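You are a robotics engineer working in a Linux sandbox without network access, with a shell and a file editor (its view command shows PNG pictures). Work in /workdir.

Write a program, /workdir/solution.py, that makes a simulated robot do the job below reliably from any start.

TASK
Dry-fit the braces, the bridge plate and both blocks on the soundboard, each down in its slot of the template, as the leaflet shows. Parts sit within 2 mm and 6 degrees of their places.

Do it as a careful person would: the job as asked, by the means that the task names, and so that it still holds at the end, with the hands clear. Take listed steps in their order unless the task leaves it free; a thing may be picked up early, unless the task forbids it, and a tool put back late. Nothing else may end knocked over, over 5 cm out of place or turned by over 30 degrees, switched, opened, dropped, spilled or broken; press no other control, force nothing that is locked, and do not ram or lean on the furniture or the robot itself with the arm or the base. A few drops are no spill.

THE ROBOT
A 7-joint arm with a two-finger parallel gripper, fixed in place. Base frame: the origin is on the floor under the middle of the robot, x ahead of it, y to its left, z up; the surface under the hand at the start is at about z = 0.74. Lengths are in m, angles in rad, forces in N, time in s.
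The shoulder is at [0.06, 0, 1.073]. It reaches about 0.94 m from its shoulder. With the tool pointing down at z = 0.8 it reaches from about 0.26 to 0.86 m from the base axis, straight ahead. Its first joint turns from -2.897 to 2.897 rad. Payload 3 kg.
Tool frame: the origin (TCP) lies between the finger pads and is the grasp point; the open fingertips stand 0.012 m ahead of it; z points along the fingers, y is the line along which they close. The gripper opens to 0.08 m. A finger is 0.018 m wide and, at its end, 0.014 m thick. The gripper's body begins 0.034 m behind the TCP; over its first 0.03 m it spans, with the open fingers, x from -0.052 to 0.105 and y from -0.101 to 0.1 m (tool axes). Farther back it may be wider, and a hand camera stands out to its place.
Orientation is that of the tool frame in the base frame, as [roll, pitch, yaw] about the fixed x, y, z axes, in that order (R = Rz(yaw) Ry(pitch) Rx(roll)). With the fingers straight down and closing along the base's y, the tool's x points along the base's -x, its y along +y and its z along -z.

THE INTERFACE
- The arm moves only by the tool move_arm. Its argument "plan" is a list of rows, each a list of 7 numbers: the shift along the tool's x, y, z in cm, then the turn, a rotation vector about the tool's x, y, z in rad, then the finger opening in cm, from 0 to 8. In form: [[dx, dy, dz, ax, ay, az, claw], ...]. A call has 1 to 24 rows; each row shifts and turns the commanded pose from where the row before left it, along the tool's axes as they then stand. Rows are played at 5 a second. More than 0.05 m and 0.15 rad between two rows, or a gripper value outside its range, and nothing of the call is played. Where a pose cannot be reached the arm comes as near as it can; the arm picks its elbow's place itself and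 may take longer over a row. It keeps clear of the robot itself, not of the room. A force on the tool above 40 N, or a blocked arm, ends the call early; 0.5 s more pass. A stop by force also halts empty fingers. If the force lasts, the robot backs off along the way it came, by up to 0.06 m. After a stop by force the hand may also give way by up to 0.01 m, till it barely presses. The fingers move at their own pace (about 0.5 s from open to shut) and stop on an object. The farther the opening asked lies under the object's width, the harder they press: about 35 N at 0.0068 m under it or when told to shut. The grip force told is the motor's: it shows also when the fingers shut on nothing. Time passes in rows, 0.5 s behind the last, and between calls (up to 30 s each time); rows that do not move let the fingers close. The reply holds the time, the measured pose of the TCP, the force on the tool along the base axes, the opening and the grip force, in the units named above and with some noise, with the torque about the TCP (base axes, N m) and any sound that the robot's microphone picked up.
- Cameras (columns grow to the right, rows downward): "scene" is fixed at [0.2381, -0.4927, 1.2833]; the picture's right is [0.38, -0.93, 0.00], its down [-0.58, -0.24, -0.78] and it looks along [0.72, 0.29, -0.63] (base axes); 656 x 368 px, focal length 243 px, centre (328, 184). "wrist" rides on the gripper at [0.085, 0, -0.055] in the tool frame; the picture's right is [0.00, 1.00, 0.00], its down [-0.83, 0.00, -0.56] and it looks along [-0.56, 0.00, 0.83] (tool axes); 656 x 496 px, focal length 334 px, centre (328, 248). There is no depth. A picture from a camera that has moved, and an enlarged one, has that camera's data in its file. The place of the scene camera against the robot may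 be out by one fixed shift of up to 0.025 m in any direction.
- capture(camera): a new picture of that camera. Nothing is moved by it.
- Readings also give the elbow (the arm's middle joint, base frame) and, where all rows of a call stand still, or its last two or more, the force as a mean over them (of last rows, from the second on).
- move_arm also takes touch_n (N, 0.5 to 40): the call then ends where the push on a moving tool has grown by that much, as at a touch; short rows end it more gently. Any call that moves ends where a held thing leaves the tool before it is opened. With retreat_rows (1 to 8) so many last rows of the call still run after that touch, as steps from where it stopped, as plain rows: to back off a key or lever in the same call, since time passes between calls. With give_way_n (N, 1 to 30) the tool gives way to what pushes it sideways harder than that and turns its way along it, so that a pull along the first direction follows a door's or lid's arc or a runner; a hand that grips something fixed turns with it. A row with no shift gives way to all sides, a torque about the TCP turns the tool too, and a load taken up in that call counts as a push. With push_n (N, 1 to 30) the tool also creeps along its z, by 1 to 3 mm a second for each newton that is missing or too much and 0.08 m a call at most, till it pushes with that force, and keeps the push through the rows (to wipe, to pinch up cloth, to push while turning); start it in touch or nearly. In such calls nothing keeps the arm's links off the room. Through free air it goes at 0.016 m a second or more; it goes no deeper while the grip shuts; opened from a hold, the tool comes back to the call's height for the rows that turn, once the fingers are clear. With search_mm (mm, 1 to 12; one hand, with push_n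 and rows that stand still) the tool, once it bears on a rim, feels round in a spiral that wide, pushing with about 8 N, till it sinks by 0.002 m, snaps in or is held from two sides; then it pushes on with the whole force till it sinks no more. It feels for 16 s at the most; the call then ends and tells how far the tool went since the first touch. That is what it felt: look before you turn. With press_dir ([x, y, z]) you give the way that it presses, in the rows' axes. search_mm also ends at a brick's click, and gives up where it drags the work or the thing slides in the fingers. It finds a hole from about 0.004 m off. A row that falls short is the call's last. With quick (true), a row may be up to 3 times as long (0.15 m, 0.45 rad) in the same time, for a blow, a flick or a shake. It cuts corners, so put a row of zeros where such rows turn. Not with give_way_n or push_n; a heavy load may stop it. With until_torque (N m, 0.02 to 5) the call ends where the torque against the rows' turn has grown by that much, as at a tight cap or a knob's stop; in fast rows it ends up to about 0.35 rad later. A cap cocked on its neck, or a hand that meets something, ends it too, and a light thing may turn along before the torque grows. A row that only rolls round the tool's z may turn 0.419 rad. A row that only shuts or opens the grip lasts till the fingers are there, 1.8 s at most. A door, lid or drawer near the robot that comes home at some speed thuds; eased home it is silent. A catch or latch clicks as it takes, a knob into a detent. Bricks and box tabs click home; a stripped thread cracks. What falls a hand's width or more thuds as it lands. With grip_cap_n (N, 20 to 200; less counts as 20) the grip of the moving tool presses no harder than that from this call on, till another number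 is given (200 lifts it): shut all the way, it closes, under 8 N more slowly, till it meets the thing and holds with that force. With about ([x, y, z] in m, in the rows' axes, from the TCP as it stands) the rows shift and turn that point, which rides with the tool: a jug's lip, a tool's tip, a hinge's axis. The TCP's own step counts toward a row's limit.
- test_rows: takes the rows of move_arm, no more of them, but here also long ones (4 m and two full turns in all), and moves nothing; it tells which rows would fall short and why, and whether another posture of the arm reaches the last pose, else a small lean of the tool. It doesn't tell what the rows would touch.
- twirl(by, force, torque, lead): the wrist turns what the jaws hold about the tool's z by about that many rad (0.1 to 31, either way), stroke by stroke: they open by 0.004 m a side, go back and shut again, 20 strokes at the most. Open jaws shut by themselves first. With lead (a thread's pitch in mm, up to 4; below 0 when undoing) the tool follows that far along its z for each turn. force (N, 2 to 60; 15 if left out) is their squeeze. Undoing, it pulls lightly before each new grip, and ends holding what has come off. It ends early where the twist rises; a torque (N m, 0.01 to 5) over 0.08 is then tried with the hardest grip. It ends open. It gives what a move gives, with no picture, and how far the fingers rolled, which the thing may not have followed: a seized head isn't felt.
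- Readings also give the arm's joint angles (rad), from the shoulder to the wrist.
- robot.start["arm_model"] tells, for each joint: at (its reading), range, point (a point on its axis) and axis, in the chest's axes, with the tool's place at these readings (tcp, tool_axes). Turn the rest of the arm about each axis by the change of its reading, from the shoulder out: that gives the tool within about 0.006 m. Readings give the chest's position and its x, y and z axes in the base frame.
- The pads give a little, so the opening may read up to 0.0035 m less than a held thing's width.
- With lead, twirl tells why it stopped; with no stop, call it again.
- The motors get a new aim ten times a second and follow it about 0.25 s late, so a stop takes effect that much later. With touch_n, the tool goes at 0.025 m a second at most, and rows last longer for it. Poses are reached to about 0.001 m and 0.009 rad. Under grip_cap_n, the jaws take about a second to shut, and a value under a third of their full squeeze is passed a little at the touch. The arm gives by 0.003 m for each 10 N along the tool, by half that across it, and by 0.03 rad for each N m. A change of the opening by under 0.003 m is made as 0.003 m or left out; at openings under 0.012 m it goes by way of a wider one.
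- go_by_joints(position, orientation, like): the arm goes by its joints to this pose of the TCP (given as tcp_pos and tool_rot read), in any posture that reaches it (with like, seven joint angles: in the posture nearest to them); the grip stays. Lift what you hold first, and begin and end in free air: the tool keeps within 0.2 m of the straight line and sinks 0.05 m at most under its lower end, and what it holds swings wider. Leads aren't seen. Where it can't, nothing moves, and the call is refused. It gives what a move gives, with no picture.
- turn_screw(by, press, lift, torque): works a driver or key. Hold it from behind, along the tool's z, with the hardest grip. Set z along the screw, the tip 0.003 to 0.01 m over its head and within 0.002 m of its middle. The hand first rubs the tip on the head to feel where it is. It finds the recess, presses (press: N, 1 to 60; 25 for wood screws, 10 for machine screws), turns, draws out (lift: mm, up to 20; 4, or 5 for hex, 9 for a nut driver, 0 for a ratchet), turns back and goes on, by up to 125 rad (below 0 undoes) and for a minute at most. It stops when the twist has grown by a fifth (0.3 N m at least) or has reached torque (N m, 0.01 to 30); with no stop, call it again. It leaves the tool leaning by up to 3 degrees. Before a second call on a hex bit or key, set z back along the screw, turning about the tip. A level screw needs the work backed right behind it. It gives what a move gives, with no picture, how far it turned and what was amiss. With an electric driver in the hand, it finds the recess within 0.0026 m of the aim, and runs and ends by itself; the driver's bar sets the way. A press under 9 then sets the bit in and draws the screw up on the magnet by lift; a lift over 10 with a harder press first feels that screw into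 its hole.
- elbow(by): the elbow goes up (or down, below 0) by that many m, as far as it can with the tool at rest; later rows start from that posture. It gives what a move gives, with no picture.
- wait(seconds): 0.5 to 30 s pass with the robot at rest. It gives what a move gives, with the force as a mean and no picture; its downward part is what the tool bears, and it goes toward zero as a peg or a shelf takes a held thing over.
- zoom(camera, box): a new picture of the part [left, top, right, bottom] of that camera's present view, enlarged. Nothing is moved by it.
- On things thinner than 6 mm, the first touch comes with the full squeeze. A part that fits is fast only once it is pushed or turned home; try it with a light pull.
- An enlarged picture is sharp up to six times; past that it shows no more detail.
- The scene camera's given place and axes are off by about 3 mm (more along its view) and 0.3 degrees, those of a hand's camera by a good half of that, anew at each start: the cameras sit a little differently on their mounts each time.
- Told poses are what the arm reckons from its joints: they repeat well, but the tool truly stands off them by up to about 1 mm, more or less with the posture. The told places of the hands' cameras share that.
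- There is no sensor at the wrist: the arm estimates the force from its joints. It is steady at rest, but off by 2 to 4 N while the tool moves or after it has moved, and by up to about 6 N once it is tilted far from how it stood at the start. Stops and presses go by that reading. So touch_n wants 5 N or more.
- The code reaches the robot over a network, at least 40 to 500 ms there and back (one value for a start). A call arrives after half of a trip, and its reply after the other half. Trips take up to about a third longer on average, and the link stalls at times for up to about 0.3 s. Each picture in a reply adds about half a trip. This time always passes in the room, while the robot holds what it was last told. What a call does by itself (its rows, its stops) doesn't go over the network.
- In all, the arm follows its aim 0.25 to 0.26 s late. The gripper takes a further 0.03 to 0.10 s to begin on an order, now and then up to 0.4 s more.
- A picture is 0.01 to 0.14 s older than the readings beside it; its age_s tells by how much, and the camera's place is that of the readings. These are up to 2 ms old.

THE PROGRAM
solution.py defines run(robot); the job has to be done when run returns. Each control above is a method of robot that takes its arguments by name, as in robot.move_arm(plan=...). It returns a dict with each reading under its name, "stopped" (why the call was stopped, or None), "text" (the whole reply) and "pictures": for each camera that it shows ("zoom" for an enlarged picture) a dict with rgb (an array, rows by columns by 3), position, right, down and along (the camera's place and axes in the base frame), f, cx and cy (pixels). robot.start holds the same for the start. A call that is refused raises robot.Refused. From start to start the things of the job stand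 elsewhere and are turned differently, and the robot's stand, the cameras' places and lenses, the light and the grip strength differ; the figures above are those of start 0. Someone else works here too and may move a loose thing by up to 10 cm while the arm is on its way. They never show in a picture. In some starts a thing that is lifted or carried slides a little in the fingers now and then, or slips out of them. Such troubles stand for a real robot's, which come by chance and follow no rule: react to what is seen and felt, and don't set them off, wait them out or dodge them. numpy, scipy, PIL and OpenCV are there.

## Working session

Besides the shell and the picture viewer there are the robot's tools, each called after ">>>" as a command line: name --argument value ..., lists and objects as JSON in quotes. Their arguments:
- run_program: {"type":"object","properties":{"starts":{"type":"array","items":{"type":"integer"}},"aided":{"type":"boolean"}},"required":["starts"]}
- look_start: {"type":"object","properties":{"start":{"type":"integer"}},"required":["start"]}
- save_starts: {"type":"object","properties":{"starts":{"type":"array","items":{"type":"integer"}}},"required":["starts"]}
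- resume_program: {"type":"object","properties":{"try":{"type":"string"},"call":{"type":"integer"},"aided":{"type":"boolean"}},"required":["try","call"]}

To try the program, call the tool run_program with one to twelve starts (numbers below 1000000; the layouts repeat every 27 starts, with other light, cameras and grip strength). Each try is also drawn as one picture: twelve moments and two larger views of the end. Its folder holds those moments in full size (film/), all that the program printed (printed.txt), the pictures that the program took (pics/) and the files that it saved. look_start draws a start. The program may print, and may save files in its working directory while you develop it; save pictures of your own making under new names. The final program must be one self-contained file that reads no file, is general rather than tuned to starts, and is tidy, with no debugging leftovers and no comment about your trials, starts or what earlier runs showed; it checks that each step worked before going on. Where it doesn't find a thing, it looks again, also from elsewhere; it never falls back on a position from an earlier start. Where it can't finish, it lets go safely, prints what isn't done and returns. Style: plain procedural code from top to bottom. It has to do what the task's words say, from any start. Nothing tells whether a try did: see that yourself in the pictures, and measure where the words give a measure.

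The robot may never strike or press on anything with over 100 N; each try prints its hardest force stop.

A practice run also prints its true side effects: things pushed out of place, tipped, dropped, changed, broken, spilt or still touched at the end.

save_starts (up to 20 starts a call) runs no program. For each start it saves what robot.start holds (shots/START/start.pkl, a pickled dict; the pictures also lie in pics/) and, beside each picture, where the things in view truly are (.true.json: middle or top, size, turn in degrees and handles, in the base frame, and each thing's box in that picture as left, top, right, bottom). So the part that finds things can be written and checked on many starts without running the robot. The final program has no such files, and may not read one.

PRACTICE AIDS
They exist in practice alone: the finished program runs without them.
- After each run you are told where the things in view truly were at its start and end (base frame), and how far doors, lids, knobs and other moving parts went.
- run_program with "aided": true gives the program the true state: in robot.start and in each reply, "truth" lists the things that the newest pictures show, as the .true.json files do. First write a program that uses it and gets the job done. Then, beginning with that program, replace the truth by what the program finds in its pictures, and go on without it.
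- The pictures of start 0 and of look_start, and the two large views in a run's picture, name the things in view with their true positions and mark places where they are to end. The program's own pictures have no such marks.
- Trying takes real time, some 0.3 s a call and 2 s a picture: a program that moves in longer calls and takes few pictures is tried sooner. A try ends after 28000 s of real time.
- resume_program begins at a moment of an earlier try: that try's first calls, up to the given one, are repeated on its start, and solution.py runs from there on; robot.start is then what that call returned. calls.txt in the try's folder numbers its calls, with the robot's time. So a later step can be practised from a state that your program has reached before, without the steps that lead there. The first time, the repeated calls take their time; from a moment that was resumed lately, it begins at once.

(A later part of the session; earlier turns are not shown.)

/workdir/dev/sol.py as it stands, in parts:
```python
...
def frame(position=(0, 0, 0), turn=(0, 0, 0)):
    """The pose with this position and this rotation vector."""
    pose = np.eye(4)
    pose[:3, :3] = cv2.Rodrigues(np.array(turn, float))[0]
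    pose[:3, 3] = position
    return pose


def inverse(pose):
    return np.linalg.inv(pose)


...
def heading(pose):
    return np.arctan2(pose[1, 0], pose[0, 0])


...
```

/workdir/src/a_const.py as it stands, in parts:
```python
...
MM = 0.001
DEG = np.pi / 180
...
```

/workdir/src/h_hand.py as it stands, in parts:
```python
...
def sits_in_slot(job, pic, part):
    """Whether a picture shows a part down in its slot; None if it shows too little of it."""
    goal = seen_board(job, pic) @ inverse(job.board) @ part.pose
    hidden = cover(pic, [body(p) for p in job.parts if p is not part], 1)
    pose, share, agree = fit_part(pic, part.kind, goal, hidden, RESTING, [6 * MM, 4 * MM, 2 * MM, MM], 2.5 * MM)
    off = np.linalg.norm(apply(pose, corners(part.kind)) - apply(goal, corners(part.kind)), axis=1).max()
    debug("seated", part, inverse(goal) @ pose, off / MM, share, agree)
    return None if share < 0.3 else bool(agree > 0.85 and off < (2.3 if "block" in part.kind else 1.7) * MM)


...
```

```bash
cd /workdir; cat src/i_job.py; cat dev/x_debug.py dev/x_exp8.py dev/x_fault.py dev/x_resume.py
```

```text
# ---------------------------------------------------------------- the job

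def candidates(job, kind):
    """The loose parts that are, or may be, of a kind."""
    return [p for p in job.parts if p.slot is None and p.kind in (kind, family(kind))]


def missing(job):
    """The kinds of which fewer parts are known than the template takes."""
    found, wanted = [family(p.kind) for p in job.parts], [family(slot[0]) for slot in SLOTS]
    return [kind for kind in dict.fromkeys(wanted) if found.count(kind) < wanted.count(kind)]


def survey_view(job, view):
    x, y, distance, yaw, tilt = view
    point = apply(job.board, (x * MM, y * MM, -BOARD))
    return look_at(job, point, distance * MM, heading(job.board) + yaw * DEG, tilt * DEG)


def view_down(job, point, distance):
    return look_at(job, point, distance, np.arctan2(point[1], point[0]), 0)


def survey(job, kinds):
    """Look over the bench, from one place after another, till every part of these kinds is known."""
    for view in SURVEY:
        if set(kinds) & set(missing(job)):
            update_parts(job, survey_view(job, view))


def read_notch(job, part):
    """Look at a cross brace from the side to tell which of the two it is and where its notch lies."""
    for tilt, turn in ((35, 0), (48, 0), (40, np.pi)):
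        pic = side_view(job, part, tilt, turn)
        update_parts(job, pic)
        for other in candidates(job, "cross brace"):
            sight = apply(inverse(other.pose), pic.camera[:3, 3])
            found = notch_side(pic, other) if other.seen is pic and abs(sight[1]) > 0.4 * sight[2] else None
            if found:
                other.kind, other.pose = found[0], other.pose @ frame(turn=(0, 0, np.pi * (found[1] < 0)))
        if part.kind != "cross brace" or part not in job.parts:
            return


def first_grasp(job, options, serves):
    """The best of these grasps or, if parts are in its way, the first grasp that clears them away."""
    tried, waiting = [], [o.part for o in serves]
    for option in sorted(options, key=lambda o: o.cost + 14 * len(o.blockers)):
        if not option.blockers:
            option.serves = serves
            return option
        if len(serves) < 2 and option.blockers not in tried and not any(p.slot or p in waiting for p in option.blockers):
            tried.append(option.blockers)
            clearing = [first_grasp(job, pick_options(job, p), serves + [option]) for p in option.blockers]
            if all(clearing):
                return min(clearing, key=lambda o: o.cost)
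    return None


def find_stray(job, kind, spot):
    """Look for a part that may lie anywhere and any way round: first about a spot, then all over."""
    close, best = max(0.17, SIZES[kind][0] * MM), (None, 0.3)
    for view in [None] + BOARD_VIEWS[:1] + SURVEY:
        pic = survey_view(job, view) if view else view_down(job, spot, 0.28)
        known = list(job.parts)
        update_parts(job, pic)
        # What seems to be the part is looked at again, from straight above.
        job.parts = [p for p in job.parts if p in known or p.kind != kind]
        for middle, *_ in stray_patches(job, pic, kind, spot)[:3]:
            found = fit_stray(job, view_down(job, middle, close), kind, middle)
            best = max(best, found, key=lambda f: f[1])
            if best[1] > 0.6:
                return best[0]
        if view and best[0]:
            break
    return best[0]


def on_its_back(job, part):
    """From above a brace looks the same upside down, so it is looked at from the side."""
    pic = side_view(job, part)
    standing, turned = (fit_part(pic, kind, part.pose, explained(job, pic), RESTING, [4 * MM, 2 * MM, MM])[2]
                        for kind in (part.kind, part.kind + ON_BACK))
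    debug("  back?", standing, turned)
    return turned > max(standing + 0.15, 0.8)


def rescue(job, part, shift_first):
    """Make one move toward standing a part on the free bench. Tells whether there was any to make."""
    if LYING in part.kind and SIZES[part.kind][0] > 70 and not part.stray and roll_up(job, part):
        return True
    option = first_grasp(job, pick_options(job, part), [])
    if (option is None or shift_first and part.stray) and shift_clear(job, part):
        return True
    if option:
        job.claw = float(option.opening)
        if not (travel(job, raised(option.stance, HOVER)) and pick(job, option) and park(job)):
            job.failed.append(option.stance)
            give_up_hold(job)
    return option is not None


def recover(job, kind, spot, slot):
    """Find a part that isn't where it should be, and see to it that it stands on the bench again or in the slot."""
    for attempt in range(8):
        part = find_stray(job, kind, spot) if job.time < TIME_LIMIT else None
        if part is None:
            debug("not found")
            return
        debug("found", part.kind, inverse(job.board) @ part.pose, part.stray)
        # A part that has been tried for in vain at one place may well rest on something there.
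        part.stray |= attempt == 0 and sum(np.linalg.norm(part.pose[:3, 3] - p) < 4 * MM for p in job.lost_at) >= 3
        if part.kind == kind and kind.endswith(("brace", "bar")) and not part.stray and on_its_back(job, part):
            part.kind += ON_BACK
        # A block's ends look alike: one that has toppled is taken to have its underside toward where it stood.
        if "block" + LYING in part.kind and underside(part) @ (job.stood_at - part.pose[:3, 3]) < 0:
            part.pose = part.pose @ frame(turn=(0, 0, np.pi))
        job.parts.append(part)
        if not (part.stray or LYING in part.kind) or settle(job, part, slot) or not rescue(job, part, attempt % 3 == 2):
            return
        if LYING in part.kind:
            job.stood_at = part.pose[:3, 3] + underside(part)
        spot = part.pose[:3, 3]
        job.parts.remove(part)


def next_move(job, slot, parts, facing=None):
    """The grasp to make next: one that takes a part to the slot, or else one that makes this possible."""
    options = [option for part in parts for option in pick_options(job, part)]
    plan_fitting(job, options, slot)
    for option in options:
        option.cost += 5 * (facing is not None and abs(option.stance[3] - facing) > 1)
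    return first_grasp(job, options, [])


def approach(job, slot, option):
    """Go above the part that is to be gripped, check it by sight and settle the grasp. None if it isn't there."""
    for _ in range(4):
        part, above = option.part, raised(option.stance, HOVER)
        job.claw = float(option.opening)
        if not travel(job, above):
            return option, False
        pic = snap(job)
        update_parts(job, pic)
        if part.seen is not pic:
            debug("not confirmed")
            return option, False
        better = next_move(job, slot, [part] if part.kind == slot[0] else candidates(job, slot[0]), above[3])
        if better is None:
            return option, False
        option, change = better, raised(better.stance, HOVER) - above
        if option.part is part and np.linalg.norm(change[3:]) < 0.45:
            return option, np.linalg.norm(change[:3]) < 15 * MM or travel(job, above + change)
        debug("replanned")
    return option, False


def loose_parts(job, slot):
    """The loose parts that belong in a slot; they are looked for if none is known."""
    kind = slot[0]
    if not candidates(job, kind):
        survey(job, [family(kind)])
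    if not candidates(job, kind):
        recover(job, family(kind), job.board[:3, 3], slot)
    for part in candidates(job, kind):
        if part.kind == "cross brace" and part in job.parts:
            read_notch(job, part)
    return [p for p in candidates(job, kind) if p.kind == kind]


def look_again(job, part, slot):
    """Forget where a part was taken to be, and find it anew."""
    job.parts = [p for p in job.parts if p is not part]
    job.lost_at.append(part.pose[:3, 3])
    if family(part.kind) in missing(job):
        recover(job, family(part.kind), part.pose[:3, 3], slot)


def attempt_slot(job, slot):
    """Make one move toward filling a slot: fit its part, or clear the way for that."""
    parts = loose_parts(job, slot)
    option = next_move(job, slot, parts)
    if option is None:
        debug("no plan")
        for part in parts[:1]:
            shift_clear(job, part)
            look_again(job, part, slot)
        if not parts:
            job.parts = [p for p in job.parts if p.slot or family(p.kind) != family(slot[0])]
        return
    debug("plan", option.part.kind, option.hold, option.cost, option.goal is not None)
    straighten_arm(job)
    option, ready = approach(job, slot, option)
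    part, job.stood_at = option.part, option.part.pose[:3, 3]
    if ready and pick(job, option) and (park(job) if option.goal is None else insert(job, option)):
        if option.goal is None:
            return
        if sits_in_slot(job, side_view(job, part), part):
            part.slot = slot
            return
    elif ready:
        debug("TROUBLE", job.opening / MM)
        give_up_hold(job)
    job.failed.append(option.stance)
    look_again(job, part, slot)


def filled(job, slot):
    return any(p.slot is slot for p in job.parts)


def fill(job, slot):
    """Put the right part into a slot. Tells whether it sits there."""
    debug("slot", slot)
    for _ in range(ATTEMPTS):
        if filled(job, slot) or job.time > TIME_LIMIT:
            break
        try:
            attempt_slot(job, slot)
        except (job.robot.Refused, ValueError, cv2.error) as error:
            print(f"A move with the {slot[0]} was broken off: {error}")
            take_stand(job)
            give_up_hold(job)
    return filled(job, slot)


def inspect(job):
    """Look over the whole template, and closely at each part in doubt. Tells whether all sit in their slots."""
    debug("slot", ("end",))
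    pics, all_sit = [survey_view(job, view) for view in BOARD_VIEWS], True
    for part in [p for p in job.parts if p.slot]:
        sits = [sits_in_slot(job, pic, part) for pic in pics]
        for tilt, turn in ((40, 0), (20, np.pi)):
            if not any(sits):
                sits.append(sits_in_slot(job, side_view(job, part, tilt, turn), part))
        if False in sits and not any(sits):
            slot, part.slot, all_sit = part.slot, None, False
            look_again(job, part, slot)
    return all_sit


def run(robot):
    job = new_job(robot)
    if not (find_board(job) and calibrate(job)):
        move(job, [raised(job.stance, 50 * MM)])
        print("Nothing is fitted: the template was not found.")
        return
    survey(job, missing(job))
    for _ in range(3):
        if not all(fill(job, slot) for slot in SLOTS) or inspect(job):
            break
    travel(job, HOME)
    left = [slot[0] for slot in SLOTS if not filled(job, slot)]
    print("Not fitted: " + ", ".join(left) if left else "All parts sit in their slots.")


def debug(*items):
    out = []
    for it in items:
        if isinstance(it, np.ndarray) and it.shape == (4, 4):
            out.append("[%s | %s]" % (" ".join("%.1f" % v for v in it[:3, 3] * 1000), " ".join("%.1f" % v for v in Rotation.from_matrix(it[:3, :3]).as_rotvec() / DEG)))
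        elif isinstance(it, Part):
            near = sorted(_truth[0] or [], key=lambda t: np.linalg.norm(np.array(t["centre"])[:2] - it.pose[:2, 3]))[:1]
            out.append(it.kind[:6] + "".join(" T(%s %s z%.0f/%.0f t%s)" % (t["name"][:4], np.int32(np.round(apply(inverse(it.pose), t["centre"])[:2] * 1000)), t["foot_top_z"][0] * 1000 - 761, t["foot_top_z"][1] * 1000 - 761 - SIZES[it.kind][2], t.get("tilt")) for t in near if "foot_top_z" in t))
        elif isinstance(it, float):
            out.append("%.2f" % it)
        else:
            out.append(str(it))
    _out(" ".join(out))


import pickle, copy, time, traceback
_t0 = time.time()
_snap, _log, _calls, _file, _truth = snap, [], [0], [], [None]
def _out(text):
    if _file:
        _file[0].write(text + "\n"); _file[0].flush()
    else:
        print(text)
def snap(job):
    pic = _snap(job)
    _log.append(dict(call=_calls[0], told=pic.told, tool=job.tool, opening=job.opening, mount=job.mount, white=job.white, board=job.board, riser=job.riser, grip=job.grip, truth=_truth[0],
                     aim=job.aim, stance=job.stance, claw=job.claw,
                     parts=[{**{k: v for k, v in vars(p).items() if k != "seen"}, "held": p is job.held} for p in job.parts]))
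    pickle.dump(_log, open("log.pkl", "wb"))
    _out("  pic %d" % (len(_log) - 1))
    return pic


class _Proxy:
    def __init__(self, robot):
        self._robot = robot
    def __getattr__(self, name):
        what = getattr(self._robot, name)
        if name in ("start", "Refused"):
            return what
        def call(**kw):
            if _calls[0] > 1100 or time.time() - _t0 > 3000:
                raise RuntimeError("dev limit")
            r = what(**kw)
            _calls[0] += 1
            if name == "zoom":
                pass
            elif name != "capture":
                extra = {k: v for k, v in kw.items() if k != "plan"}
                _out("    #%d t=%.1f %s %d %s -> %s op=%.1f g=%.0f F=%s q=%s e=%s %s %s" % (_calls[0], r["t"], name[:4], len(kw.get("plan", [])), extra or "", np.round(np.array(r["tcp_pos"]) * 1000, 1), r["opening"] * 1000, r["grip_force"], np.round(r["force"], 0), np.round(r["joint angles"], 1), np.int32(np.array(r["elbow"]) * 100), "STOP " + r["stopped"][:75] if r["stopped"] else "",
                     " ".join("SOUND " + l for l in r["text"].splitlines() if "sound" in l.lower() or "heard" in l.lower())))
                if r["stopped"] and "as much as was asked" not in r["stopped"]:
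                    _out("STOP<%s>" % r["stopped"][15:60])
            else:
                _truth[0] = r.get("truth")
            return r
        return call

_run = run
def run(robot):
    _file.append(open("log.txt", "w"))
    t = time.process_time()
    try:
        _run(_Proxy(robot))
    except Exception:
        _out("CRASH " + traceback.format_exc())
        print("CRASH")
    _out("cpu %.0f s" % (time.process_time() - t))

def to_wall(job, part, x, y, turn, way):
    """development only: stand a part against the board's side"""
    straighten_arm(job)
    way = apply(frame(turn=(0, 0, heading(job.board))), (*way, 0))
    for option in pick_options(job, part)[:60]:
        if option.blockers or not option.fits: continue
        for t in (0, 180):
            place = frame(-way * 24 * MM) @ job.board @ frame((x * MM, y * MM, -BOARD), (0, 0, (turn + t) * DEG))
            stance = stance_of(place @ option.hold)
            if in_reach(job, stance) and gaps([place @ option.hold], hand_boxes(option.opening), obstacles(job, part)[1:]).min() > 0.5 * MM:
                break
        else: continue
        job.claw = float(option.opening)
        if not (travel(job, raised(option.stance, HOVER)) and pick(job, option)): return False
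        stance = stance_of(place @ inverse(job.grip))
        travel(job, raised(stance, 30 * MM)); touch_down(job, stance, 5 * MM); let_go(job)
        part.pose = place
        for t in (0, np.pi):
            stance = fingertip_stance(place[:3, 3] - way * 19 * MM + (0, 0, MM), np.arctan2(way[1], way[0]) + t, 0)
            if set_tips(job, part, stance, []):
                move(job, [stance], 4 * MM); move(job, [stance + np.r_[way * 29 * MM, 0, 0]], 1.5 * MM, touch_n=8)
                back = job.stance - np.r_[3 * MM * way, 0, 0]; move(job, [back, raised(back, 0.045)], 10 * MM)
                return True
        return False

def run(robot):
    RUN, PIC, CASES = EXP
    job = restore(robot, RUN, PIC); note(job, robot.start); take_stand(job)
    try:
        update_parts(job, snap(job))
        for kind, *where in CASES:
            slot = next(s for s in SLOTS if family(s[0]) == kind and not filled(job, s))
            debug("slot", (kind,))
            place = apply(job.board, (where[0] * MM, where[1] * MM, 0))
            part = min([p for p in job.parts if family(p.kind) == kind and not p.slot], key=lambda p: np.linalg.norm(p.pose[:3, 3] - place))
            _out("FAULT %s" % to_wall(job, part, *where))
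            look_again(job, part, slot)
            others = [p for p in job.parts[:-1] if family(p.kind) == kind and not p.slot]
            for p in others: p.slot = "x"
            if kind == "cross brace":
                read_notch(job, job.parts[-1]); slot = next(s for s in SLOTS if s[0] == job.parts[-1].kind)
            _out("RESULT %s" % fill(job, slot))
            for p in others: p.slot = None
        debug("slot", ("end",))
    except Exception:
        print(traceback.format_exc())

# development only: let go of the held part in mid-carry, to practise the recovery
_move = move
_faults = []     # (kind word, share of the way)
def move(job, waypoints, step=35 * MM, **options):
    if job.held and len(waypoints) > 2 and _faults and _faults[0][0] in job.held.kind and job.held.pose[2, 2] > 0.9 and job.grip[2, 2] < -0.9 and LYING not in job.held.kind:
        share = _faults.pop(0)[1]
        stances = between(job.stance, waypoints, step, 0.13)
        k = max(1, int(share * len(stances)))
        poses = [job.aim] + [tool_pose(s) for s in stances[:k + 2]][:24]
        shifts = [inverse(a) @ b for a, b in zip(poses, poses[1:])]
        rows = [[*map(float, s[:3, 3] * 100), *map(float, Rotation.from_matrix(s[:3, :3]).as_rotvec()), 0 if i < min(k, 22) else job.width * 100 + 1.0] for i, s in enumerate(shifts)]
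        note(job, job.robot.move_arm(plan=rows)); take_stand(job)
        _out("FAULT %s %.2f" % (job.held.kind, share))
        set_claw(job, 0)
        return False
    return _move(job, waypoints, step, **options)
_find_stray = find_stray
def find_stray(job, kind, spot):
    p = _find_stray(job, kind, spot)
    if p: debug("TRUTH", p, [(t["name"], t.get("tilt")) for t in _truth[0] or [] if "block" in t["name"]])
    return p

def restore(robot, run, i):
    L = pickle.load(open(f"/workdir/runs/{run}/log.pkl", "rb"))[i]
    _file.append(open("log.txt", "w"))
    job = SimpleNamespace(**L)
    job.robot = _Proxy(robot)
    job.parts = [Part(**{k: v for k, v in p.items() if k != "held"}) for p in L["parts"]]
    for p in job.parts: p.slot = p.slot and SLOTS[SLOTS.index(p.slot)]
    job.held = next((p for p, q in zip(job.parts, L["parts"]) if q["held"]), None)
    job.shoulder = np.array([0.06, 0, 1.073])
    job.joints = robot.start["joint angles"]; job.time = 0; job.failed = []; job.lost_at = []; job.waiting = []; job.stood_at = np.zeros(3); job.width = job.opening + 0.001 if job.held else 0
    return job
```

```bash
cd /workdir; cat dev/x_par.py; cat dev/sm.py; grep -h "^seated" runs/072_*/log.txt | head -30; grep -h "^seated" runs/072_start76/log.txt | grep cedar
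```

```text
EXP=("064_start34",5,[("finger brace",-60,-218.5,0,(0,1)),("cedar brace",-165,-60,90,(1,0)),("short tone bar",-163.5,60,90,(1,0)),("cross brace",0,249,0,(0,-1)),("long tone bar",30,248.5,0,(0,-1)),("transverse bar",-165.5,20,90,(1,0))])
"""Compact summary of a try: slots with anything unusual in full, the rest as one figure."""
import sys,re,glob
for run in sys.argv[2:]:
  for d in sorted(glob.glob(f'/workdir/runs/{run}')):
    L=[l.rstrip() for l in open(d+'/log.txt') if not l.startswith(('    #','board','  stray'))]
    L=[l for l in L if not l.startswith('STOP<3: it sank')]
    t=' '.join(L).replace('  pic ','p')
    t=re.sub(r'-0\.0\b','0',t); t=re.sub(r'\b0\.0\b','0',t)
    parts=t.split('slot (')[1:]
    ok=[];print('==',d.split('/')[-1])
    for i,p in enumerate(parts):
        if p.startswith("'end"):
            bad=re.findall(r'seated (\w+\s?\w*) +T\(([^)]*)\)',p)
            bad=sorted({b for b in bad if not re.search(r'z0/[01] t[01]$',b[1].replace('-0','0'))})
            print('  end bad:',bad, p[-12:]); continue
        odd=re.search('TROUBLE|FAILED|no plan|not conf|found|STOP|replanned|CRASH',p) or p.count('feel')>1 or p.count('held')>1
        m=re.findall(r'seated .*?T\(([^)]*)\) \[[^\]]*\] ([\d.]+) ([\d.]+) ([\d.]+)',p)
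        if odd or not m or float(m[-1][1])>1.4 or not re.search(r'z0/[01] t[01]$',m[-1][0].replace('-0','0')):
            print('  %d ('%i+re.sub(r'plan (\w+) \w* ?\w* ?\[([-\d.]+) [^|]*\| ([^\]]*)\]',r'plan \1[\2|\3]',p)[:int(sys.argv[1])])
        else: ok.append(m[-1][1])
    print('  ok',' '.join(ok))
seated bridge T(lowe [-30 210] z-21/-9 t0) [-0.2 -0.4 -0.0 | -0.0 0.0 -0.2] 0.78 0.33 1.00
seated lower  T(lowe [ 0 -2] z0/0 t0) [-0.5 -0.3 0.1 | 0.0 0.0 -0.0] 0.61 0.51 0.98
seated upper  T(uppe [1 1] z0/0 t0) [0.2 0.0 0.1 | 0.0 -0.0 0.2] 0.57 0.56 1.00
seated long t T(long [0 0] z0/0 t0) [0.4 0.3 0.0 | 0.0 0.0 0.1] 0.59 0.51 1.00
seated short  T(shor [0 1] z0/0 t0) [0.6 0.4 0.0 | -0.0 -0.0 0.0] 0.73 0.51 1.00
seated finger T(fing [0 1] z0/0 t0) [0.4 0.1 0.0 | -0.0 -0.0 -0.3] 0.50 0.54 1.00
seated finger T(fing [0 1] z0/0 t0) [0.4 0.0 0.0 | -0.0 0.0 -0.1] 0.42 0.54 1.00
seated finger T(fing [ 0 -1] z0/0 t0) [-0.4 0.2 0.0 | 0.0 -0.0 -0.1] 0.51 0.53 1.00
seated finger T(fing [0 1] z0/0 t0) [-0.4 -0.3 0.0 | -0.0 -0.0 0.4] 0.63 0.54 1.00
seated finger T(fing [1 0] z0/0 t0) [-0.4 -0.3 0.0 | 0.0 0.0 0.0] 0.49 0.54 1.00
seated finger T(fing [-1 -1] z0/0 t0) [-0.6 0.2 0.0 | -0.0 0.0 0.2] 0.64 0.54 1.00
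seated transv T(tran [ 0 -1] z0/0 t0) [-0.5 -0.1 0.1 | -0.0 -0.0 -0.2] 0.71 0.60 1.00
seated cedar  T(ceda [-1  0] z0/0 t0) [-0.5 0.7 -0.0 | -0.0 0.0 -0.2] 0.89 0.58 1.00
seated cedar  T(ceda [-1  0] z0/0 t0) [0.1 -0.2 -0.0 | -0.0 0.0 0.0] 0.20 0.57 1.00
seated cedar  T(ceda [0 0] z0/0 t0) [-0.5 0.3 -0.0 | -0.0 0.0 -0.1] 0.60 0.57 1.00
seated cedar  T(ceda [0 1] z0/0 t0) [0.4 0.2 -0.0 | 0.0 -0.0 0.1] 0.48 0.57 1.00
seated neck b T(neck [0 1] z0/0 t0) [0.1 -0.7 -0.2 | -0.0 0.0 0.4] 0.90 0.58 1.00
seated tail b T(shor [-24 -54] z0/-55 t0) [-0.4 0.3 -0.1 | 0.0 -0.0 0.5] 0.69 0.76 1.00
seated cedar  T(ceda [-1  0] z0/0 t0) [-0.1 0.4 -0.0 | -0.0 0.0 0.4] 0.52 0.49 1.00
seated cedar  T(ceda [-1  0] z0/0 t0) [-1.1 0.7 0.0 | -0.0 -0.0 -0.5] 1.44 0.27 1.00
seated cedar  T(ceda [-1  0] z0/0 t0) [-0.8 -0.0 -0.0 | -0.0 -0.0 -1.1] 0.96 0.49 1.00
seated cedar  T(ceda [-1  0] z0/0 t0) [0.6 -0.6 -0.0 | 0.0 -0.0 -0.4] 0.93 0.48 1.00
seated cedar  T(ceda [-1  0] z0/0 t0) [0.0 -0.0 0.0 | -0.0 -0.0 0.0] 0.00 0.01 0.00
seated cedar  T(ceda [-1  0] z0/0 t0) [-0.1 -0.9 -0.0 | 0.0 -0.0 -0.2] 1.02 0.89 1.00
seated cedar  T(ceda [0 0] z0/0 t0) [-0.6 0.9 -0.0 | 0.0 -0.0 -0.4] 1.16 0.50 1.00
seated cedar  T(ceda [0 0] z0/0 t0) [0.0 0.0 0.0 | -0.0 0.0 0.0] 0.00 0.00 0.00
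seated cedar  T(ceda [0 0] z0/0 t0) [-0.2 0.3 -0.0 | 0.0 0.0 -1.1] 0.72 0.49 1.00
seated tail b T(shor [-24 -54] z0/-55 t0) [0.3 0.3 -0.1 | 0.0 -0.0 0.1] 0.47 0.72 1.00
seated tail b T(shor [-24 -54] z0/-55 t0) [-0.2 0.4 -0.1 | 0.0 0.0 0.2] 0.54 0.72 1.00
seated tail b T(shor [-24 -54] z0/-55 t0) [0.0 0.0 0.0 | 0.0 0.0 0.0] 0.00 0.00 0.00
seated cedar  T(ceda [0 0] z0/0 t0) [-0.5 0.6 -0.0 | 0.0 0.0 -0.3] 0.82 0.57 1.00
seated cedar  T(ceda [1 0] z0/2 t3) [0.8 0.3 0.0 | -0.0 -0.0 2.7] 1.49 0.57 1.00
seated cedar  T(ceda [0 0] z0/0 t0) [-0.3 0.2 -0.0 | -0.0 0.0 0.0] 0.38 0.57 1.00
seated cedar  T(ceda [0 0] z0/0 t0) [-0.4 -0.1 -0.0 | -0.0 0.0 0.1] 0.46 0.57 1.00
seated cedar  T(ceda [0 0] z0/0 t0) [0.1 0.2 -0.0 | 0.0 -0.0 0.1] 0.27 0.49 1.00
seated cedar  T(ceda [0 0] z0/0 t0) [-0.7 0.6 0.0 | -0.0 -0.0 -0.4] 1.03 0.32 1.00
seated cedar  T(ceda [0 0] z0/0 t0) [-0.4 -0.1 -0.0 | -0.0 -0.0 -0.7] 0.53 0.50 1.00
seated cedar  T(ceda [1 0] z0/2 t3) [0.9 0.2 0.0 | -0.0 0.0 -0.3] 0.92 0.49 1.00
seated cedar  T(ceda [1 0] z0/2 t3) [0.0 -0.1 -0.0 | 0.0 0.0 -0.7] 0.34 0.05 1.00
seated cedar  T(ceda [1 0] z0/2 t3) [0.3 0.1 -0.0 | -0.0 -0.0 0.0] 0.30 0.49 1.00
seated cedar  T(ceda [0 0] z0/0 t0) [-0.1 1.1 -0.0 | 0.0 0.0 0.3] 1.14 0.50 1.00
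seated cedar  T(ceda [0 0] z0/0 t0) [-0.0 0.0 0.0 | -0.0 0.0 -0.0] 0.00 0.00 0.00
seated cedar  T(ceda [0 0] z0/0 t0) [0.1 0.6 -0.0 | 0.0 0.0 -0.2] 0.65 0.48 1.00
seated cedar  T(ceda [0 0] z0/0 t0) [0.2 0.8 0.0 | 0.0 0.0 0.4] 0.96 0.60 1.00
seated cedar  T(ceda [0 0] z0/0 t0) [-0.0 0.0 0.0 | -0.0 0.0 -0.0] 0.00 0.00 0.00
seated cedar  T(ceda [0 0] z0/0 t0) [0.1 0.4 0.0 | 0.0 -0.0 0.2] 0.43 0.60 1.00
```

```bash
cd /workdir; ls runs | tail -30; grep -v "^    #" runs/073*/log.txt | head -80
```

```text
064_start46
064_start49
064_start50
065_start34
066_start34
067_start49
068_start49
069_start49
070_start35
070_start45
070_start46
070_start50
070_start52
070_start53
070_start55
070_start56
071_start34
072_start59
072_start62
072_start63
072_start64
072_start65
072_start70
072_start72
072_start73
072_start75
072_start76
072_start77
072_start79
073_start34
  pic 0
slot ('finger brace',)
FAULT None
  pic 1
  pic 2
  stray finger brace 0 [-83.6 -303.9 -21.0 | -0.0 -0.0 3.9] 1.00 1.00
  stray finger brace 0 [-83.7 -303.9 -20.5 | -1.4 -0.4 3.9] 1.00 1.00
TRUTH finger T(fing [-1  1] z-21/-21 t0) [('neck block', 0), ('tail block', 0)]
found finger brace [-83.6 -303.9 -21.0 | -0.0 -0.0 3.9] False
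  pic 3
  back? 1.00 0.57
slot ('finger brace', 107.83, 61.87, -45)
plan finger brace [0.0 0.0 16.8 | 0.0 180.0 0.0] 0.28 True
  pic 4
  pic 5
held [0.3 -0.0 0.0 | 0.0 -0.0 0.0] 0.41 1.00 [1 1]
board [-0.1 0.0 0.4 | -0.0 -0.0 -0.0] 292
down [0.2 -0.5 3.3 | 0.2 0.1 -0.3]
STOP<3: it sank and bears again, or is held from t>
feel [ 1.7 -1.4 -0.6]
  pic 6
board [0.1 0.0 0.0 | 0.1 -0.1 0.0] 344
seated finger T(fing [0 0] z0/0 t0) [0.4 0.3 0.0 | 0.0 0.0 0.1] 0.53 0.54 1.00
RESULT True
slot ('cedar brace',)
FAULT None
  pic 7
  pic 8
  stray cedar brace 0 [-188.6 -349.5 -21.0 | -0.0 -0.0 167.3] 1.00 1.00
  stray cedar brace 0 [-188.6 -349.5 -21.0 | 0.0 -0.3 167.3] 1.00 1.00
  stray cedar brace lying on its side 0 [-188.4 -349.0 -21.0 | 0.0 0.0 167.3] 1.00 0.69
  stray cedar brace lying on its side 0 [-188.5 -349.1 -21.0 | 0.1 0.4 167.3] 1.00 0.83
  stray cedar brace lying on its side 0 [-188.5 -350.1 -21.0 | 0.0 0.0 -12.7] 1.00 0.70
  stray cedar brace lying on its side 0 [-188.6 -349.8 -21.0 | 0.2 0.0 -12.7] 1.00 0.83
TRUTH cedar  T(ceda [1 0] z-21/-21 t0) [('tail block', 0)]
found cedar brace [-188.6 -349.5 -21.0 | -0.0 -0.0 167.3] False
  pic 9
  back? 1.00 0.59
slot ('cedar brace', 52, -91, 90)
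plan cedar brace [0.0 -0.0 16.8 | -180.0 0.0 0.0] 0.45 True
  pic 10
  pic 11
held [-0.0 -0.4 -0.0 | 0.0 -0.0 -0.0] 0.45 1.00 [1 1]
board [0.1 0.3 0.2 | 0.1 -0.1 0.0] 236
down [0.2 0.1 3.4 | -0.0 0.3 -0.0]
STOP<3: it sank and bears again, or is held from t>
feel [-0.5 -2.4 -0.6]
  pic 12
board [0.2 -0.1 0.3 | 0.1 -0.1 -0.0] 456
seated cedar  T(ceda [0 1] z0/0 t0) [-0.4 0.6 -0.0 | -0.0 -0.0 0.2] 0.76 0.58 1.00
RESULT True
slot ('short tone bar',)
FAULT None
  pic 13
  pic 14
  stray short tone bar 0 [-19.4 476.3 -21.0 | 0.0 -0.0 10.8] 1.00 1.00
  stray short tone bar 0 [-19.4 476.5 -18.9 | 0.8 -1.9 10.5] 1.00 1.00
TRUTH short  T(shor [-1  0] z-21/-21 t0) [('tail block', 0)]
found short tone bar [-19.4 476.3 -21.0 | 0.0 -0.0 10.8] False
  pic 15
  back? 1.00 0.56
slot ('short tone bar', -24, 154, 13)
plan short tone bar [-0.0 0.0 16.8 | 0.0 180.0 0.0] 0.01 True
  pic 16
  pic 17
held [0.0 0.0 0.0 | 0.0 -0.0 0.0] 0.62 1.00 [1 1]
board [-0.2 0.0 0.1 | 0.1 -0.1 -0.0] 283
down [0.2 0.1 -0.5 | -0.1 -0.2 -0.1]
  pic 18
board [-0.3 0.1 -0.1 | 0.1 -0.0 0.0] 422
seated short  T(shor [-1  0] z0/0 t0) [-0.5 -0.3 0.0 | 0.0 0.0 0.0] 0.64 0.59 1.00
RESULT True
slot ('cross brace',)
FAULT False
  pic 19
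  pic 20
  stray cross brace 0 [107.2 310.3 -21.0 | -0.0 -0.0 174.6] 0.78 1.00
  stray cross brace 0 [106.9 310.3 -19.8 | -0.8 -0.5 174.5] 0.81 1.00
TRUTH cross  T(lowe [1 1] z-21/-21 t0) [('tail block', 0)]
found cross brace [107.2 310.3 -21.0 | -0.0 -0.0 174.6] False
```

```bash
cd /workdir; grep -n "z0/2 t3" runs/072_start76/log.txt | head -1; n=$(grep -n "z0/2 t3" runs/072_start76/log.txt | head -1 | cut -d: -f1); sed -n "$((n-28)),$((n))p" runs/072_start76/log.txt | cut -c1-220
python3 - <<'E'
import glob,re,numpy as np
rows=[]
for f in sorted(glob.glob('/workdir/runs/0[5-7]*_start*/log.txt')):
    end=False
    for l in open(f):
        if l.startswith("slot ('end"): end=True
        m=re.match(r'seated (\S+).*T\((\w+) \[[^\]]*\] z(-?\d+)/(-?\d+) t(\w+)\) \[(\S+) (\S+) (\S+) \| (\S+) (\S+) (\S+)\] (\S+) (\S+) (\S+)',l)
        if m and not end and m[1][:4]==m[2][:4]:
            rows.append((f.split('/')[3],m[1],int(m[3]),int(m[4]),m[5],*map(float,m.groups()[5:])))
print(len(rows))
good=[r for r in rows if r[2]==0 and r[3] in(0,1) and r[4] in('0','1')]
bad=[r for r in rows if r not in good]
for k in sorted({r[1] for r in good}):
    g=np.array([r[5:] for r in good if r[1]==k])
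    print(k,len(g),'yaw',np.percentile(abs(g[:,5]),[50,99,100]).round(2),'off',np.percentile(g[:,6],[50,99,100]).round(2),'agree',np.percentile(g[:,8],[0,1,50]).round(2))
for r in bad: print(r)
E
```

```text
419:seated cedar  T(ceda [1 0] z0/2 t3) [0.8 0.3 0.0 | -0.0 -0.0 2.7] 1.49 0.57 1.00
    #269 t=679.9 move 15  -> [ 698.  -176.6  850.4] op=79.6 g=0 F=[-1.  0. -1.] q=[-0.3  0.6 -0.   1.8  0.   0.6 -0.3] e=[ 29  -6 128]  
  pic 53
board [-0.3 -0.3 -0.1 | 0.1 -0.0 0.0] 120
seated cedar  T(ceda [0 0] z0/0 t0) [-0.5 0.6 -0.0 | 0.0 0.0 -0.3] 0.82 0.57 1.00
slot ('cedar brace', -52, -91, 90)
plan cedar brace [-1.7 0.0 17.9 | 179.6 -0.0 12.6] 1.43 True
    #271 t=687.5 move 14  -> [ 521.2 -510.7  812.6] op=18.5 g=0 F=[-0.  0.  1.] q=[-0.7  0.8 -0.1  1.5 -0.   0.9 -0.9] e=[ 27 -19 123]  
  pic 54
    #273 t=691.5 move 4 {'touch_n': 8} -> [ 522.7 -509.   777.7] op=18.5 g=0 F=[ 0. -0. -0.] q=[-0.7  0.9 -0.1  1.5 -0.   0.8 -0.9] e=[ 27 -19 121]  
    #274 t=694.1 move 10 {'touch_n': 8} -> [ 523.8 -509.   757.1] op=18.5 g=0 F=[1. 2. 0.] q=[-0.7  0.9 -0.1  1.5 -0.   0.8 -0.9] e=[ 28 -20 119]  
    #275 t=695.4 move 1  -> [ 522.7 -509.3  757.2] op=8.8 g=26 F=[1. 2. 1.] q=[-0.7  0.9 -0.1  1.5 -0.   0.8 -0.9] e=[ 28 -20 119]  
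    #276 t=696.7 move 4  -> [ 523.3 -508.   782.3] op=8.8 g=26 F=[0. 1. 1.] q=[-0.7  0.9 -0.1  1.5 -0.   0.9 -0.9] e=[ 27 -19 121]  
    #277 t=700.4 move 14  -> [ 614.9 -174.7  798.7] op=8.8 g=26 F=[ 0.  1. -0.] q=[-0.4  0.5  0.1  2.1 -0.4  0.5 -1.5] e=[ 27  -8 130]  
  pic 55
held [1.7 1.0 0.0 | -0.0 -0.0 0.0] 0.41 1.00 [0 1]
board [-0.5 0.2 -0.1 | 0.0 -0.0 0.0] 73
    #279 t=701.8 move 3  -> [ 612.6 -173.4  795.3] op=8.8 g=26 F=[ 0. -0.  2.] q=[-0.4  0.6  0.1  2.1 -0.4  0.5 -1.5] e=[ 27  -8 129]  
    #280 t=705.9 move 18 {'touch_n': 8} -> [ 613.2 -172.7  779.5] op=8.8 g=26 F=[-3.  3.  6.] q=[-0.4  0.6  0.1  2.1 -0.5  0.5 -1.5] e=[ 28  -9 129]  
    #281 t=706.7 move 1  -> [ 612.7 -173.   779.9] op=8.8 g=26 F=[-1.  2.  1.] q=[-0.4  0.6  0.1  2.1 -0.5  0.5 -1.5] e=[ 28  -9 129]  
down [0.4 0.1 1.5 | -0.2 0.1 -0.0]
    #282 t=715.7 move 3 {'push_n': 12, 'search_mm': 3} -> [ 611.8 -172.5  778.1] op=9.1 g=26 F=[-0.  0.  1.] q=[-0.4  0.6  0.1  2.1 -0.5  0.4 -1.5] e=[ 28  -9 129] STOP stopped in row 3: it sank and bears again, or is he
STOP<3: it sank and bears again, or is held from t>
feel [-0.7  0.1 -0.3]
    #283 t=717.0 move 1  -> [ 612.  -172.5  777.4] op=16.1 g=0 F=[-0. -0.  0.] q=[-0.4  0.6  0.1  2.1 -0.5  0.5 -1.5] e=[ 28  -9 128]  
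    #284 t=718.6 move 5  -> [ 611.5 -172.2  822.8] op=16.1 g=0 F=[ 0. -0.  1.] q=[-0.4  0.5  0.2  2.1 -0.4  0.5 -1.5] e=[ 26  -8 131]  
    #285 t=722.2 move 15  -> [ 594.1 -176.5  850.6] op=79.8 g=0 F=[-0. -1.  1.] q=[-0.3  0.4  0.   2.2  0.1  0.4 -0.4] e=[ 24  -6 133]  
  pic 56
board [-0.4 -0.1 -0.0 | 0.0 -0.0 0.0] 132
seated cedar  T(ceda [1 0] z0/2 t3) [0.8 0.3 0.0 | -0.0 -0.0 2.7] 1.49 0.57 1.00
915
bridge 7 yaw [0.2  0.29 0.3 ] off [0.44 0.84 0.84] agree [1. 1. 1.]
cedar 209 yaw [0.2 0.9 1.1] off [0.55 1.02 1.09] agree [1. 1. 1.]
finger 334 yaw [0.2 1.2 1.4] off [0.56 0.85 0.91] agree [0.98 1.   1.  ]
long 57 yaw [0.1 0.3 0.3] off [0.59 0.77 0.78] agree [1. 1. 1.]
lower 57 yaw [0.  0.2 0.2] off [0.59 0.74 0.75] agree [0.98 0.98 0.98]
neck 56 yaw [0.2 0.8 0.8] off [0.83 3.04 3.14] agree [1. 1. 1.]
short 58 yaw [0.1 0.4 0.4] off [0.6  0.79 0.79] agree [1. 1. 1.]
tail 11 yaw [0.2  0.89 0.9 ] off [0.75 1.46 1.5 ] agree [1. 1. 1.]
transv 55 yaw [0.1  0.35 0.4 ] off [0.64 0.8  0.82] agree [1. 1. 1.]
upper 56 yaw [0.1 0.2 0.2] off [0.68 0.93 0.96] agree [1. 1. 1.]
('051_start32', 'bridge', 0, 4, '2', -3.4, 0.9, 0.0, 0.0, 0.0, -1.1, 4.13, 0.34, 1.0)
('051_start32', 'bridge', 0, 4, '2', -3.7, 1.2, 0.0, 0.0, 0.0, -1.0, 4.46, 0.34, 1.0)
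('051_start37', 'finger', 0, 2, '3', 1.4, 0.6, 0.0, -0.0, -0.0, 2.7, 2.31, 0.54, 1.0)
('051_start37', 'finger', 0, 2, '3', -1.4, -0.6, 0.0, -0.0, 0.0, 2.5, 2.26, 0.54, 1.0)
('055_start60', 'neck', 0, 0, '180', -0.2, 1.7, 0.1, -0.0, 0.0, -0.0, 1.71, 0.6, 1.0)
('055_start67', 'tail', 0, 3, '3', -4.3, 1.4, 0.0, -0.0, 0.0, -1.7, 5.06, 0.76, 0.78)
('055_start67', 'tail', 0, 3, '3', -4.4, 1.3, 0.0, -0.0, 0.0, -1.5, 5.1, 0.76, 0.79)
('055_start85', 'finger', 0, 3, '4', -2.6, -1.1, 0.0, -0.0, 0.0, 2.9, 3.58, 0.55, 1.0)
('055_start85', 'finger', 0, 3, '4', -2.7, -1.1, 0.0, -0.0, 0.0, 2.9, 3.66, 0.55, 1.0)
('057_start60', 'neck', 0, 0, '180', -0.3, -0.6, -0.2, 0.0, -0.0, -0.1, 0.77, 0.59, 1.0)
('064_start35', 'cedar', 0, 3, '5', -2.1, -0.9, 0.0, -0.0, 0.0, 4.7, 3.4, 0.58, 1.0)
('064_start35', 'cedar', 0, 3, '5', -2.0, -0.9, 0.0, -0.0, 0.0, 4.7, 3.36, 0.58, 1.0)
('064_start36', 'cedar', 0, 3, '6', -5.9, -1.9, 0.0, -0.0, 0.0, 5.6, 7.36, 0.47, 1.0)
('070_start55', 'neck', 0, 0, '180', -0.7, 1.0, -0.1, 0.0, -0.0, -0.1, 1.22, 0.6, 1.0)
('072_start76', 'cedar', 0, 2, '3', 0.8, 0.3, 0.0, -0.0, -0.0, 2.7, 1.49, 0.57, 1.0)
```

```bash
cd /workdir; python3 - <<'E'
import glob,re,numpy as np
for key in ('bridge','neck','tail'):
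    rows=[]
    for f in sorted(glob.glob('/workdir/runs/0[67]*_start*/log.txt')):
        end=False
        for l in open(f):
            if l.startswith("slot ('end"): end=True
            m=re.match(r'seated (\S+).*\[(\S+) (\S+) (\S+) \| (\S+) (\S+) (\S+)\] (\S+) (\S+) (\S+)',l)
            if m and not end and m[1]==key: rows.append(list(map(float,m.groups()[1:])))
    g=np.array(rows); print(key,len(g),np.sort(g[:,6])[-8:],np.sort(abs(g[:,5]))[-5:])
E
python3 - <<'E'
import re
p='/workdir/src/h_hand.py'
s=open(p).read()
old='''    return None if share < 0.3 else bool(agree > 0.85 and off < (2.3 if "block" in part.kind else 1.7) * MM)'''
new='''    straight = abs(heading(inverse(goal) @ pose)) < 2 * DEG
    return None if share < 0.3 else bool(agree > 0.85 and straight and off < (2.3 if "block" in part.kind else 1.45) * MM)'''
assert old in s
open(p,'w').write(s.replace(old,new))
p='/workdir/dev/x_exp8.py'
s=open(p).read()
s=s.replace("frame(-way * 24 * MM)","frame(-way * 34 * MM)").replace("way * 29 * MM","way * 40 * MM")
open(p,'w').write(s)
E
grep -v "^    #" runs/073*/log.txt | sed -n 80,140p | cut -c1-150 | grep -E "FAULT|RESULT|slot"; python3 dev/build.py dev/x_debug.py dev/x_par.py dev/x_resume.py dev/x_fault.py dev/x_exp8.py
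```

```text
bridge 30 [0.64 0.67 0.73 0.78 0.84 2.29 2.61 4.16] [0.3 0.3 0.3 0.9 1.1]
neck 25 [1.04 1.04 1.22 1.39 1.42 1.47 1.59 1.86] [0.5 0.5 0.6 0.7 0.8]
tail 23 [0.99 1.03 1.08 1.12 1.12 1.14 1.21 1.43] [0.6 0.7 0.8 1.1 1.2]
slot ('lower cross brace', -30.05, 30.05, -45)
RESULT True
slot ('long tone bar',)
FAULT None
slot ('long tone bar', 5, 126, 13)
RESULT True
slot ('transverse bar',)
FAULT None
slot ('transverse bar', 0, -122, 0)
1559 lines
```

>>> resume_program --try "064_start34" --call 19 --aided true

```text
start 34: the program ran to its end; ended at 1397 s after 280 calls; force stops 0; side effects: none; picture: runs/074_start34/film.png
truly, at the start (base frame, m): lower cross brace middle [0.692, 0.189, 0.748], turned -2.0 degrees; upper cross brace middle [0.641, 0.244, 0.747], turned 2.0 degrees; transverse bar middle [0.729, 0.3, 0.747], turned 0.0 degrees; long tone bar middle [0.653, 0.339, 0.746], turned 2.0 degrees; short tone bar middle [0.646, 0.391, 0.746], turned 11.0 degrees; finger brace middle [0.452, -0.222, 0.746], turned -10.0 degrees; finger brace middle [0.683, -0.344, 0.746], turned 27.0 degrees; finger brace middle [0.517, -0.341, 0.746], turned -24.0 degrees; finger brace middle [0.581, -0.388, 0.746], turned 4.0 degrees; finger brace middle [0.463, -0.394, 0.746], turned 13.0 degrees; finger brace middle [0.696, -0.397, 0.746], turned 2.0 degrees; cedar brace middle [0.476, -0.434, 0.745], turned -13.0 degrees; cedar brace middle [0.64, -0.478, 0.745], turned -13.0 degrees; cedar brace middle [0.544, -0.493, 0.745], turned -26.0 degrees; cedar brace middle [0.754, -0.527, 0.745], turned -11.0 degrees; neck block middle [0.793, -0.354, 0.774], turned -94.0 degrees
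truly, at the end (base frame, m): lower cross brace middle [0.635, -0.055, 0.768], turned -45.0 degrees; upper cross brace middle [0.641, 0.245, 0.747], turned 2.0 degrees; transverse bar middle [0.729, 0.3, 0.747], turned 0.0 degrees; long tone bar middle [0.693, 0.164, 0.746], turned 0.0 degrees; short tone bar middle [0.641, 0.069, 0.767], turned 13.0 degrees; finger brace middle [0.452, -0.222, 0.746], turned -10.0 degrees; finger brace middle [0.683, -0.344, 0.746], turned 27.0 degrees; finger brace middle [0.517, -0.341, 0.746], turned -24.0 degrees; finger brace middle [0.772, -0.023, 0.767], turned -45.0 degrees; finger brace middle [0.463, -0.394, 0.746], turned 13.0 degrees; finger brace middle [0.696, -0.397, 0.746], turned 2.0 degrees; cedar brace middle [0.5, -0.145, 0.746], turned -90.0 degrees; cedar brace middle [0.64, -0.478, 0.745], turned -13.0 degrees; cedar brace middle [0.544, -0.493, 0.745], turned -26.0 degrees; cedar brace middle [0.754, -0.527, 0.745], turned -11.0 degrees; neck block middle [0.793, -0.354, 0.774], turned -94.0 degrees
Traceback (most recent call last):
  File "solution.py", line 1707, in run
    _out("RESULT %s" % fill(job, slot))
                       ~~~~^^^^^^^^^^^
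  File "solution.py", line 1524, in fill
    attempt_slot(job, slot)
    ~~~~~~~~~~~~^^^^^^^^^^^
  File "solution.py", line 1492, in attempt_slot
    look_again(job, part, slot)
    ~~~~~~~~~~^^^^^^^^^^^^^^^^^
  File "solution.py", line 1481, in look_again
    recover(job, family(part.kind), part.pose[:3, 3], slot)
    ~~~~~~~^^^^^^^^^^^^^^^^^^^^^^^^^^^^^^^^^^^^^^^^^^^^^^^^
  File "solution.py", line 1411, in recover
    part = find_stray(job, kind, spot) if job.time < TIME_LIMIT else None
           ~~~~~~~~~~^^^^^^^^^^^^^^^^^
  File "solution.py", line 1662, in find_stray
    p = _find_stray(job, kind, spot)
  File "solution.py", line 1369, in find_stray
    pic = survey_view(job, view) if view else view_down(job, spot, 0.28)
                                              ~~~~~~~~~^^^^^^^^^^^^^^^^^
  File "solution.py", line 1326, in view_down
    return look_at(job, point, distance, np.arctan2(point[1], point[0]), 0)
  File "solution.py", line 811, in look_at
    move(job, way)
    ~~~~^^^^^^^^^^
  File "solution.py", line 1659, in move
    return _move(job, waypoints, step, **options)
  File "solution.py", line 716, in move
    reply = job.robot.move_arm(plan=rows, **options)
  File "solution.py", line 1604, in call
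    raise RuntimeError("dev limit")
RuntimeError: dev limit
```

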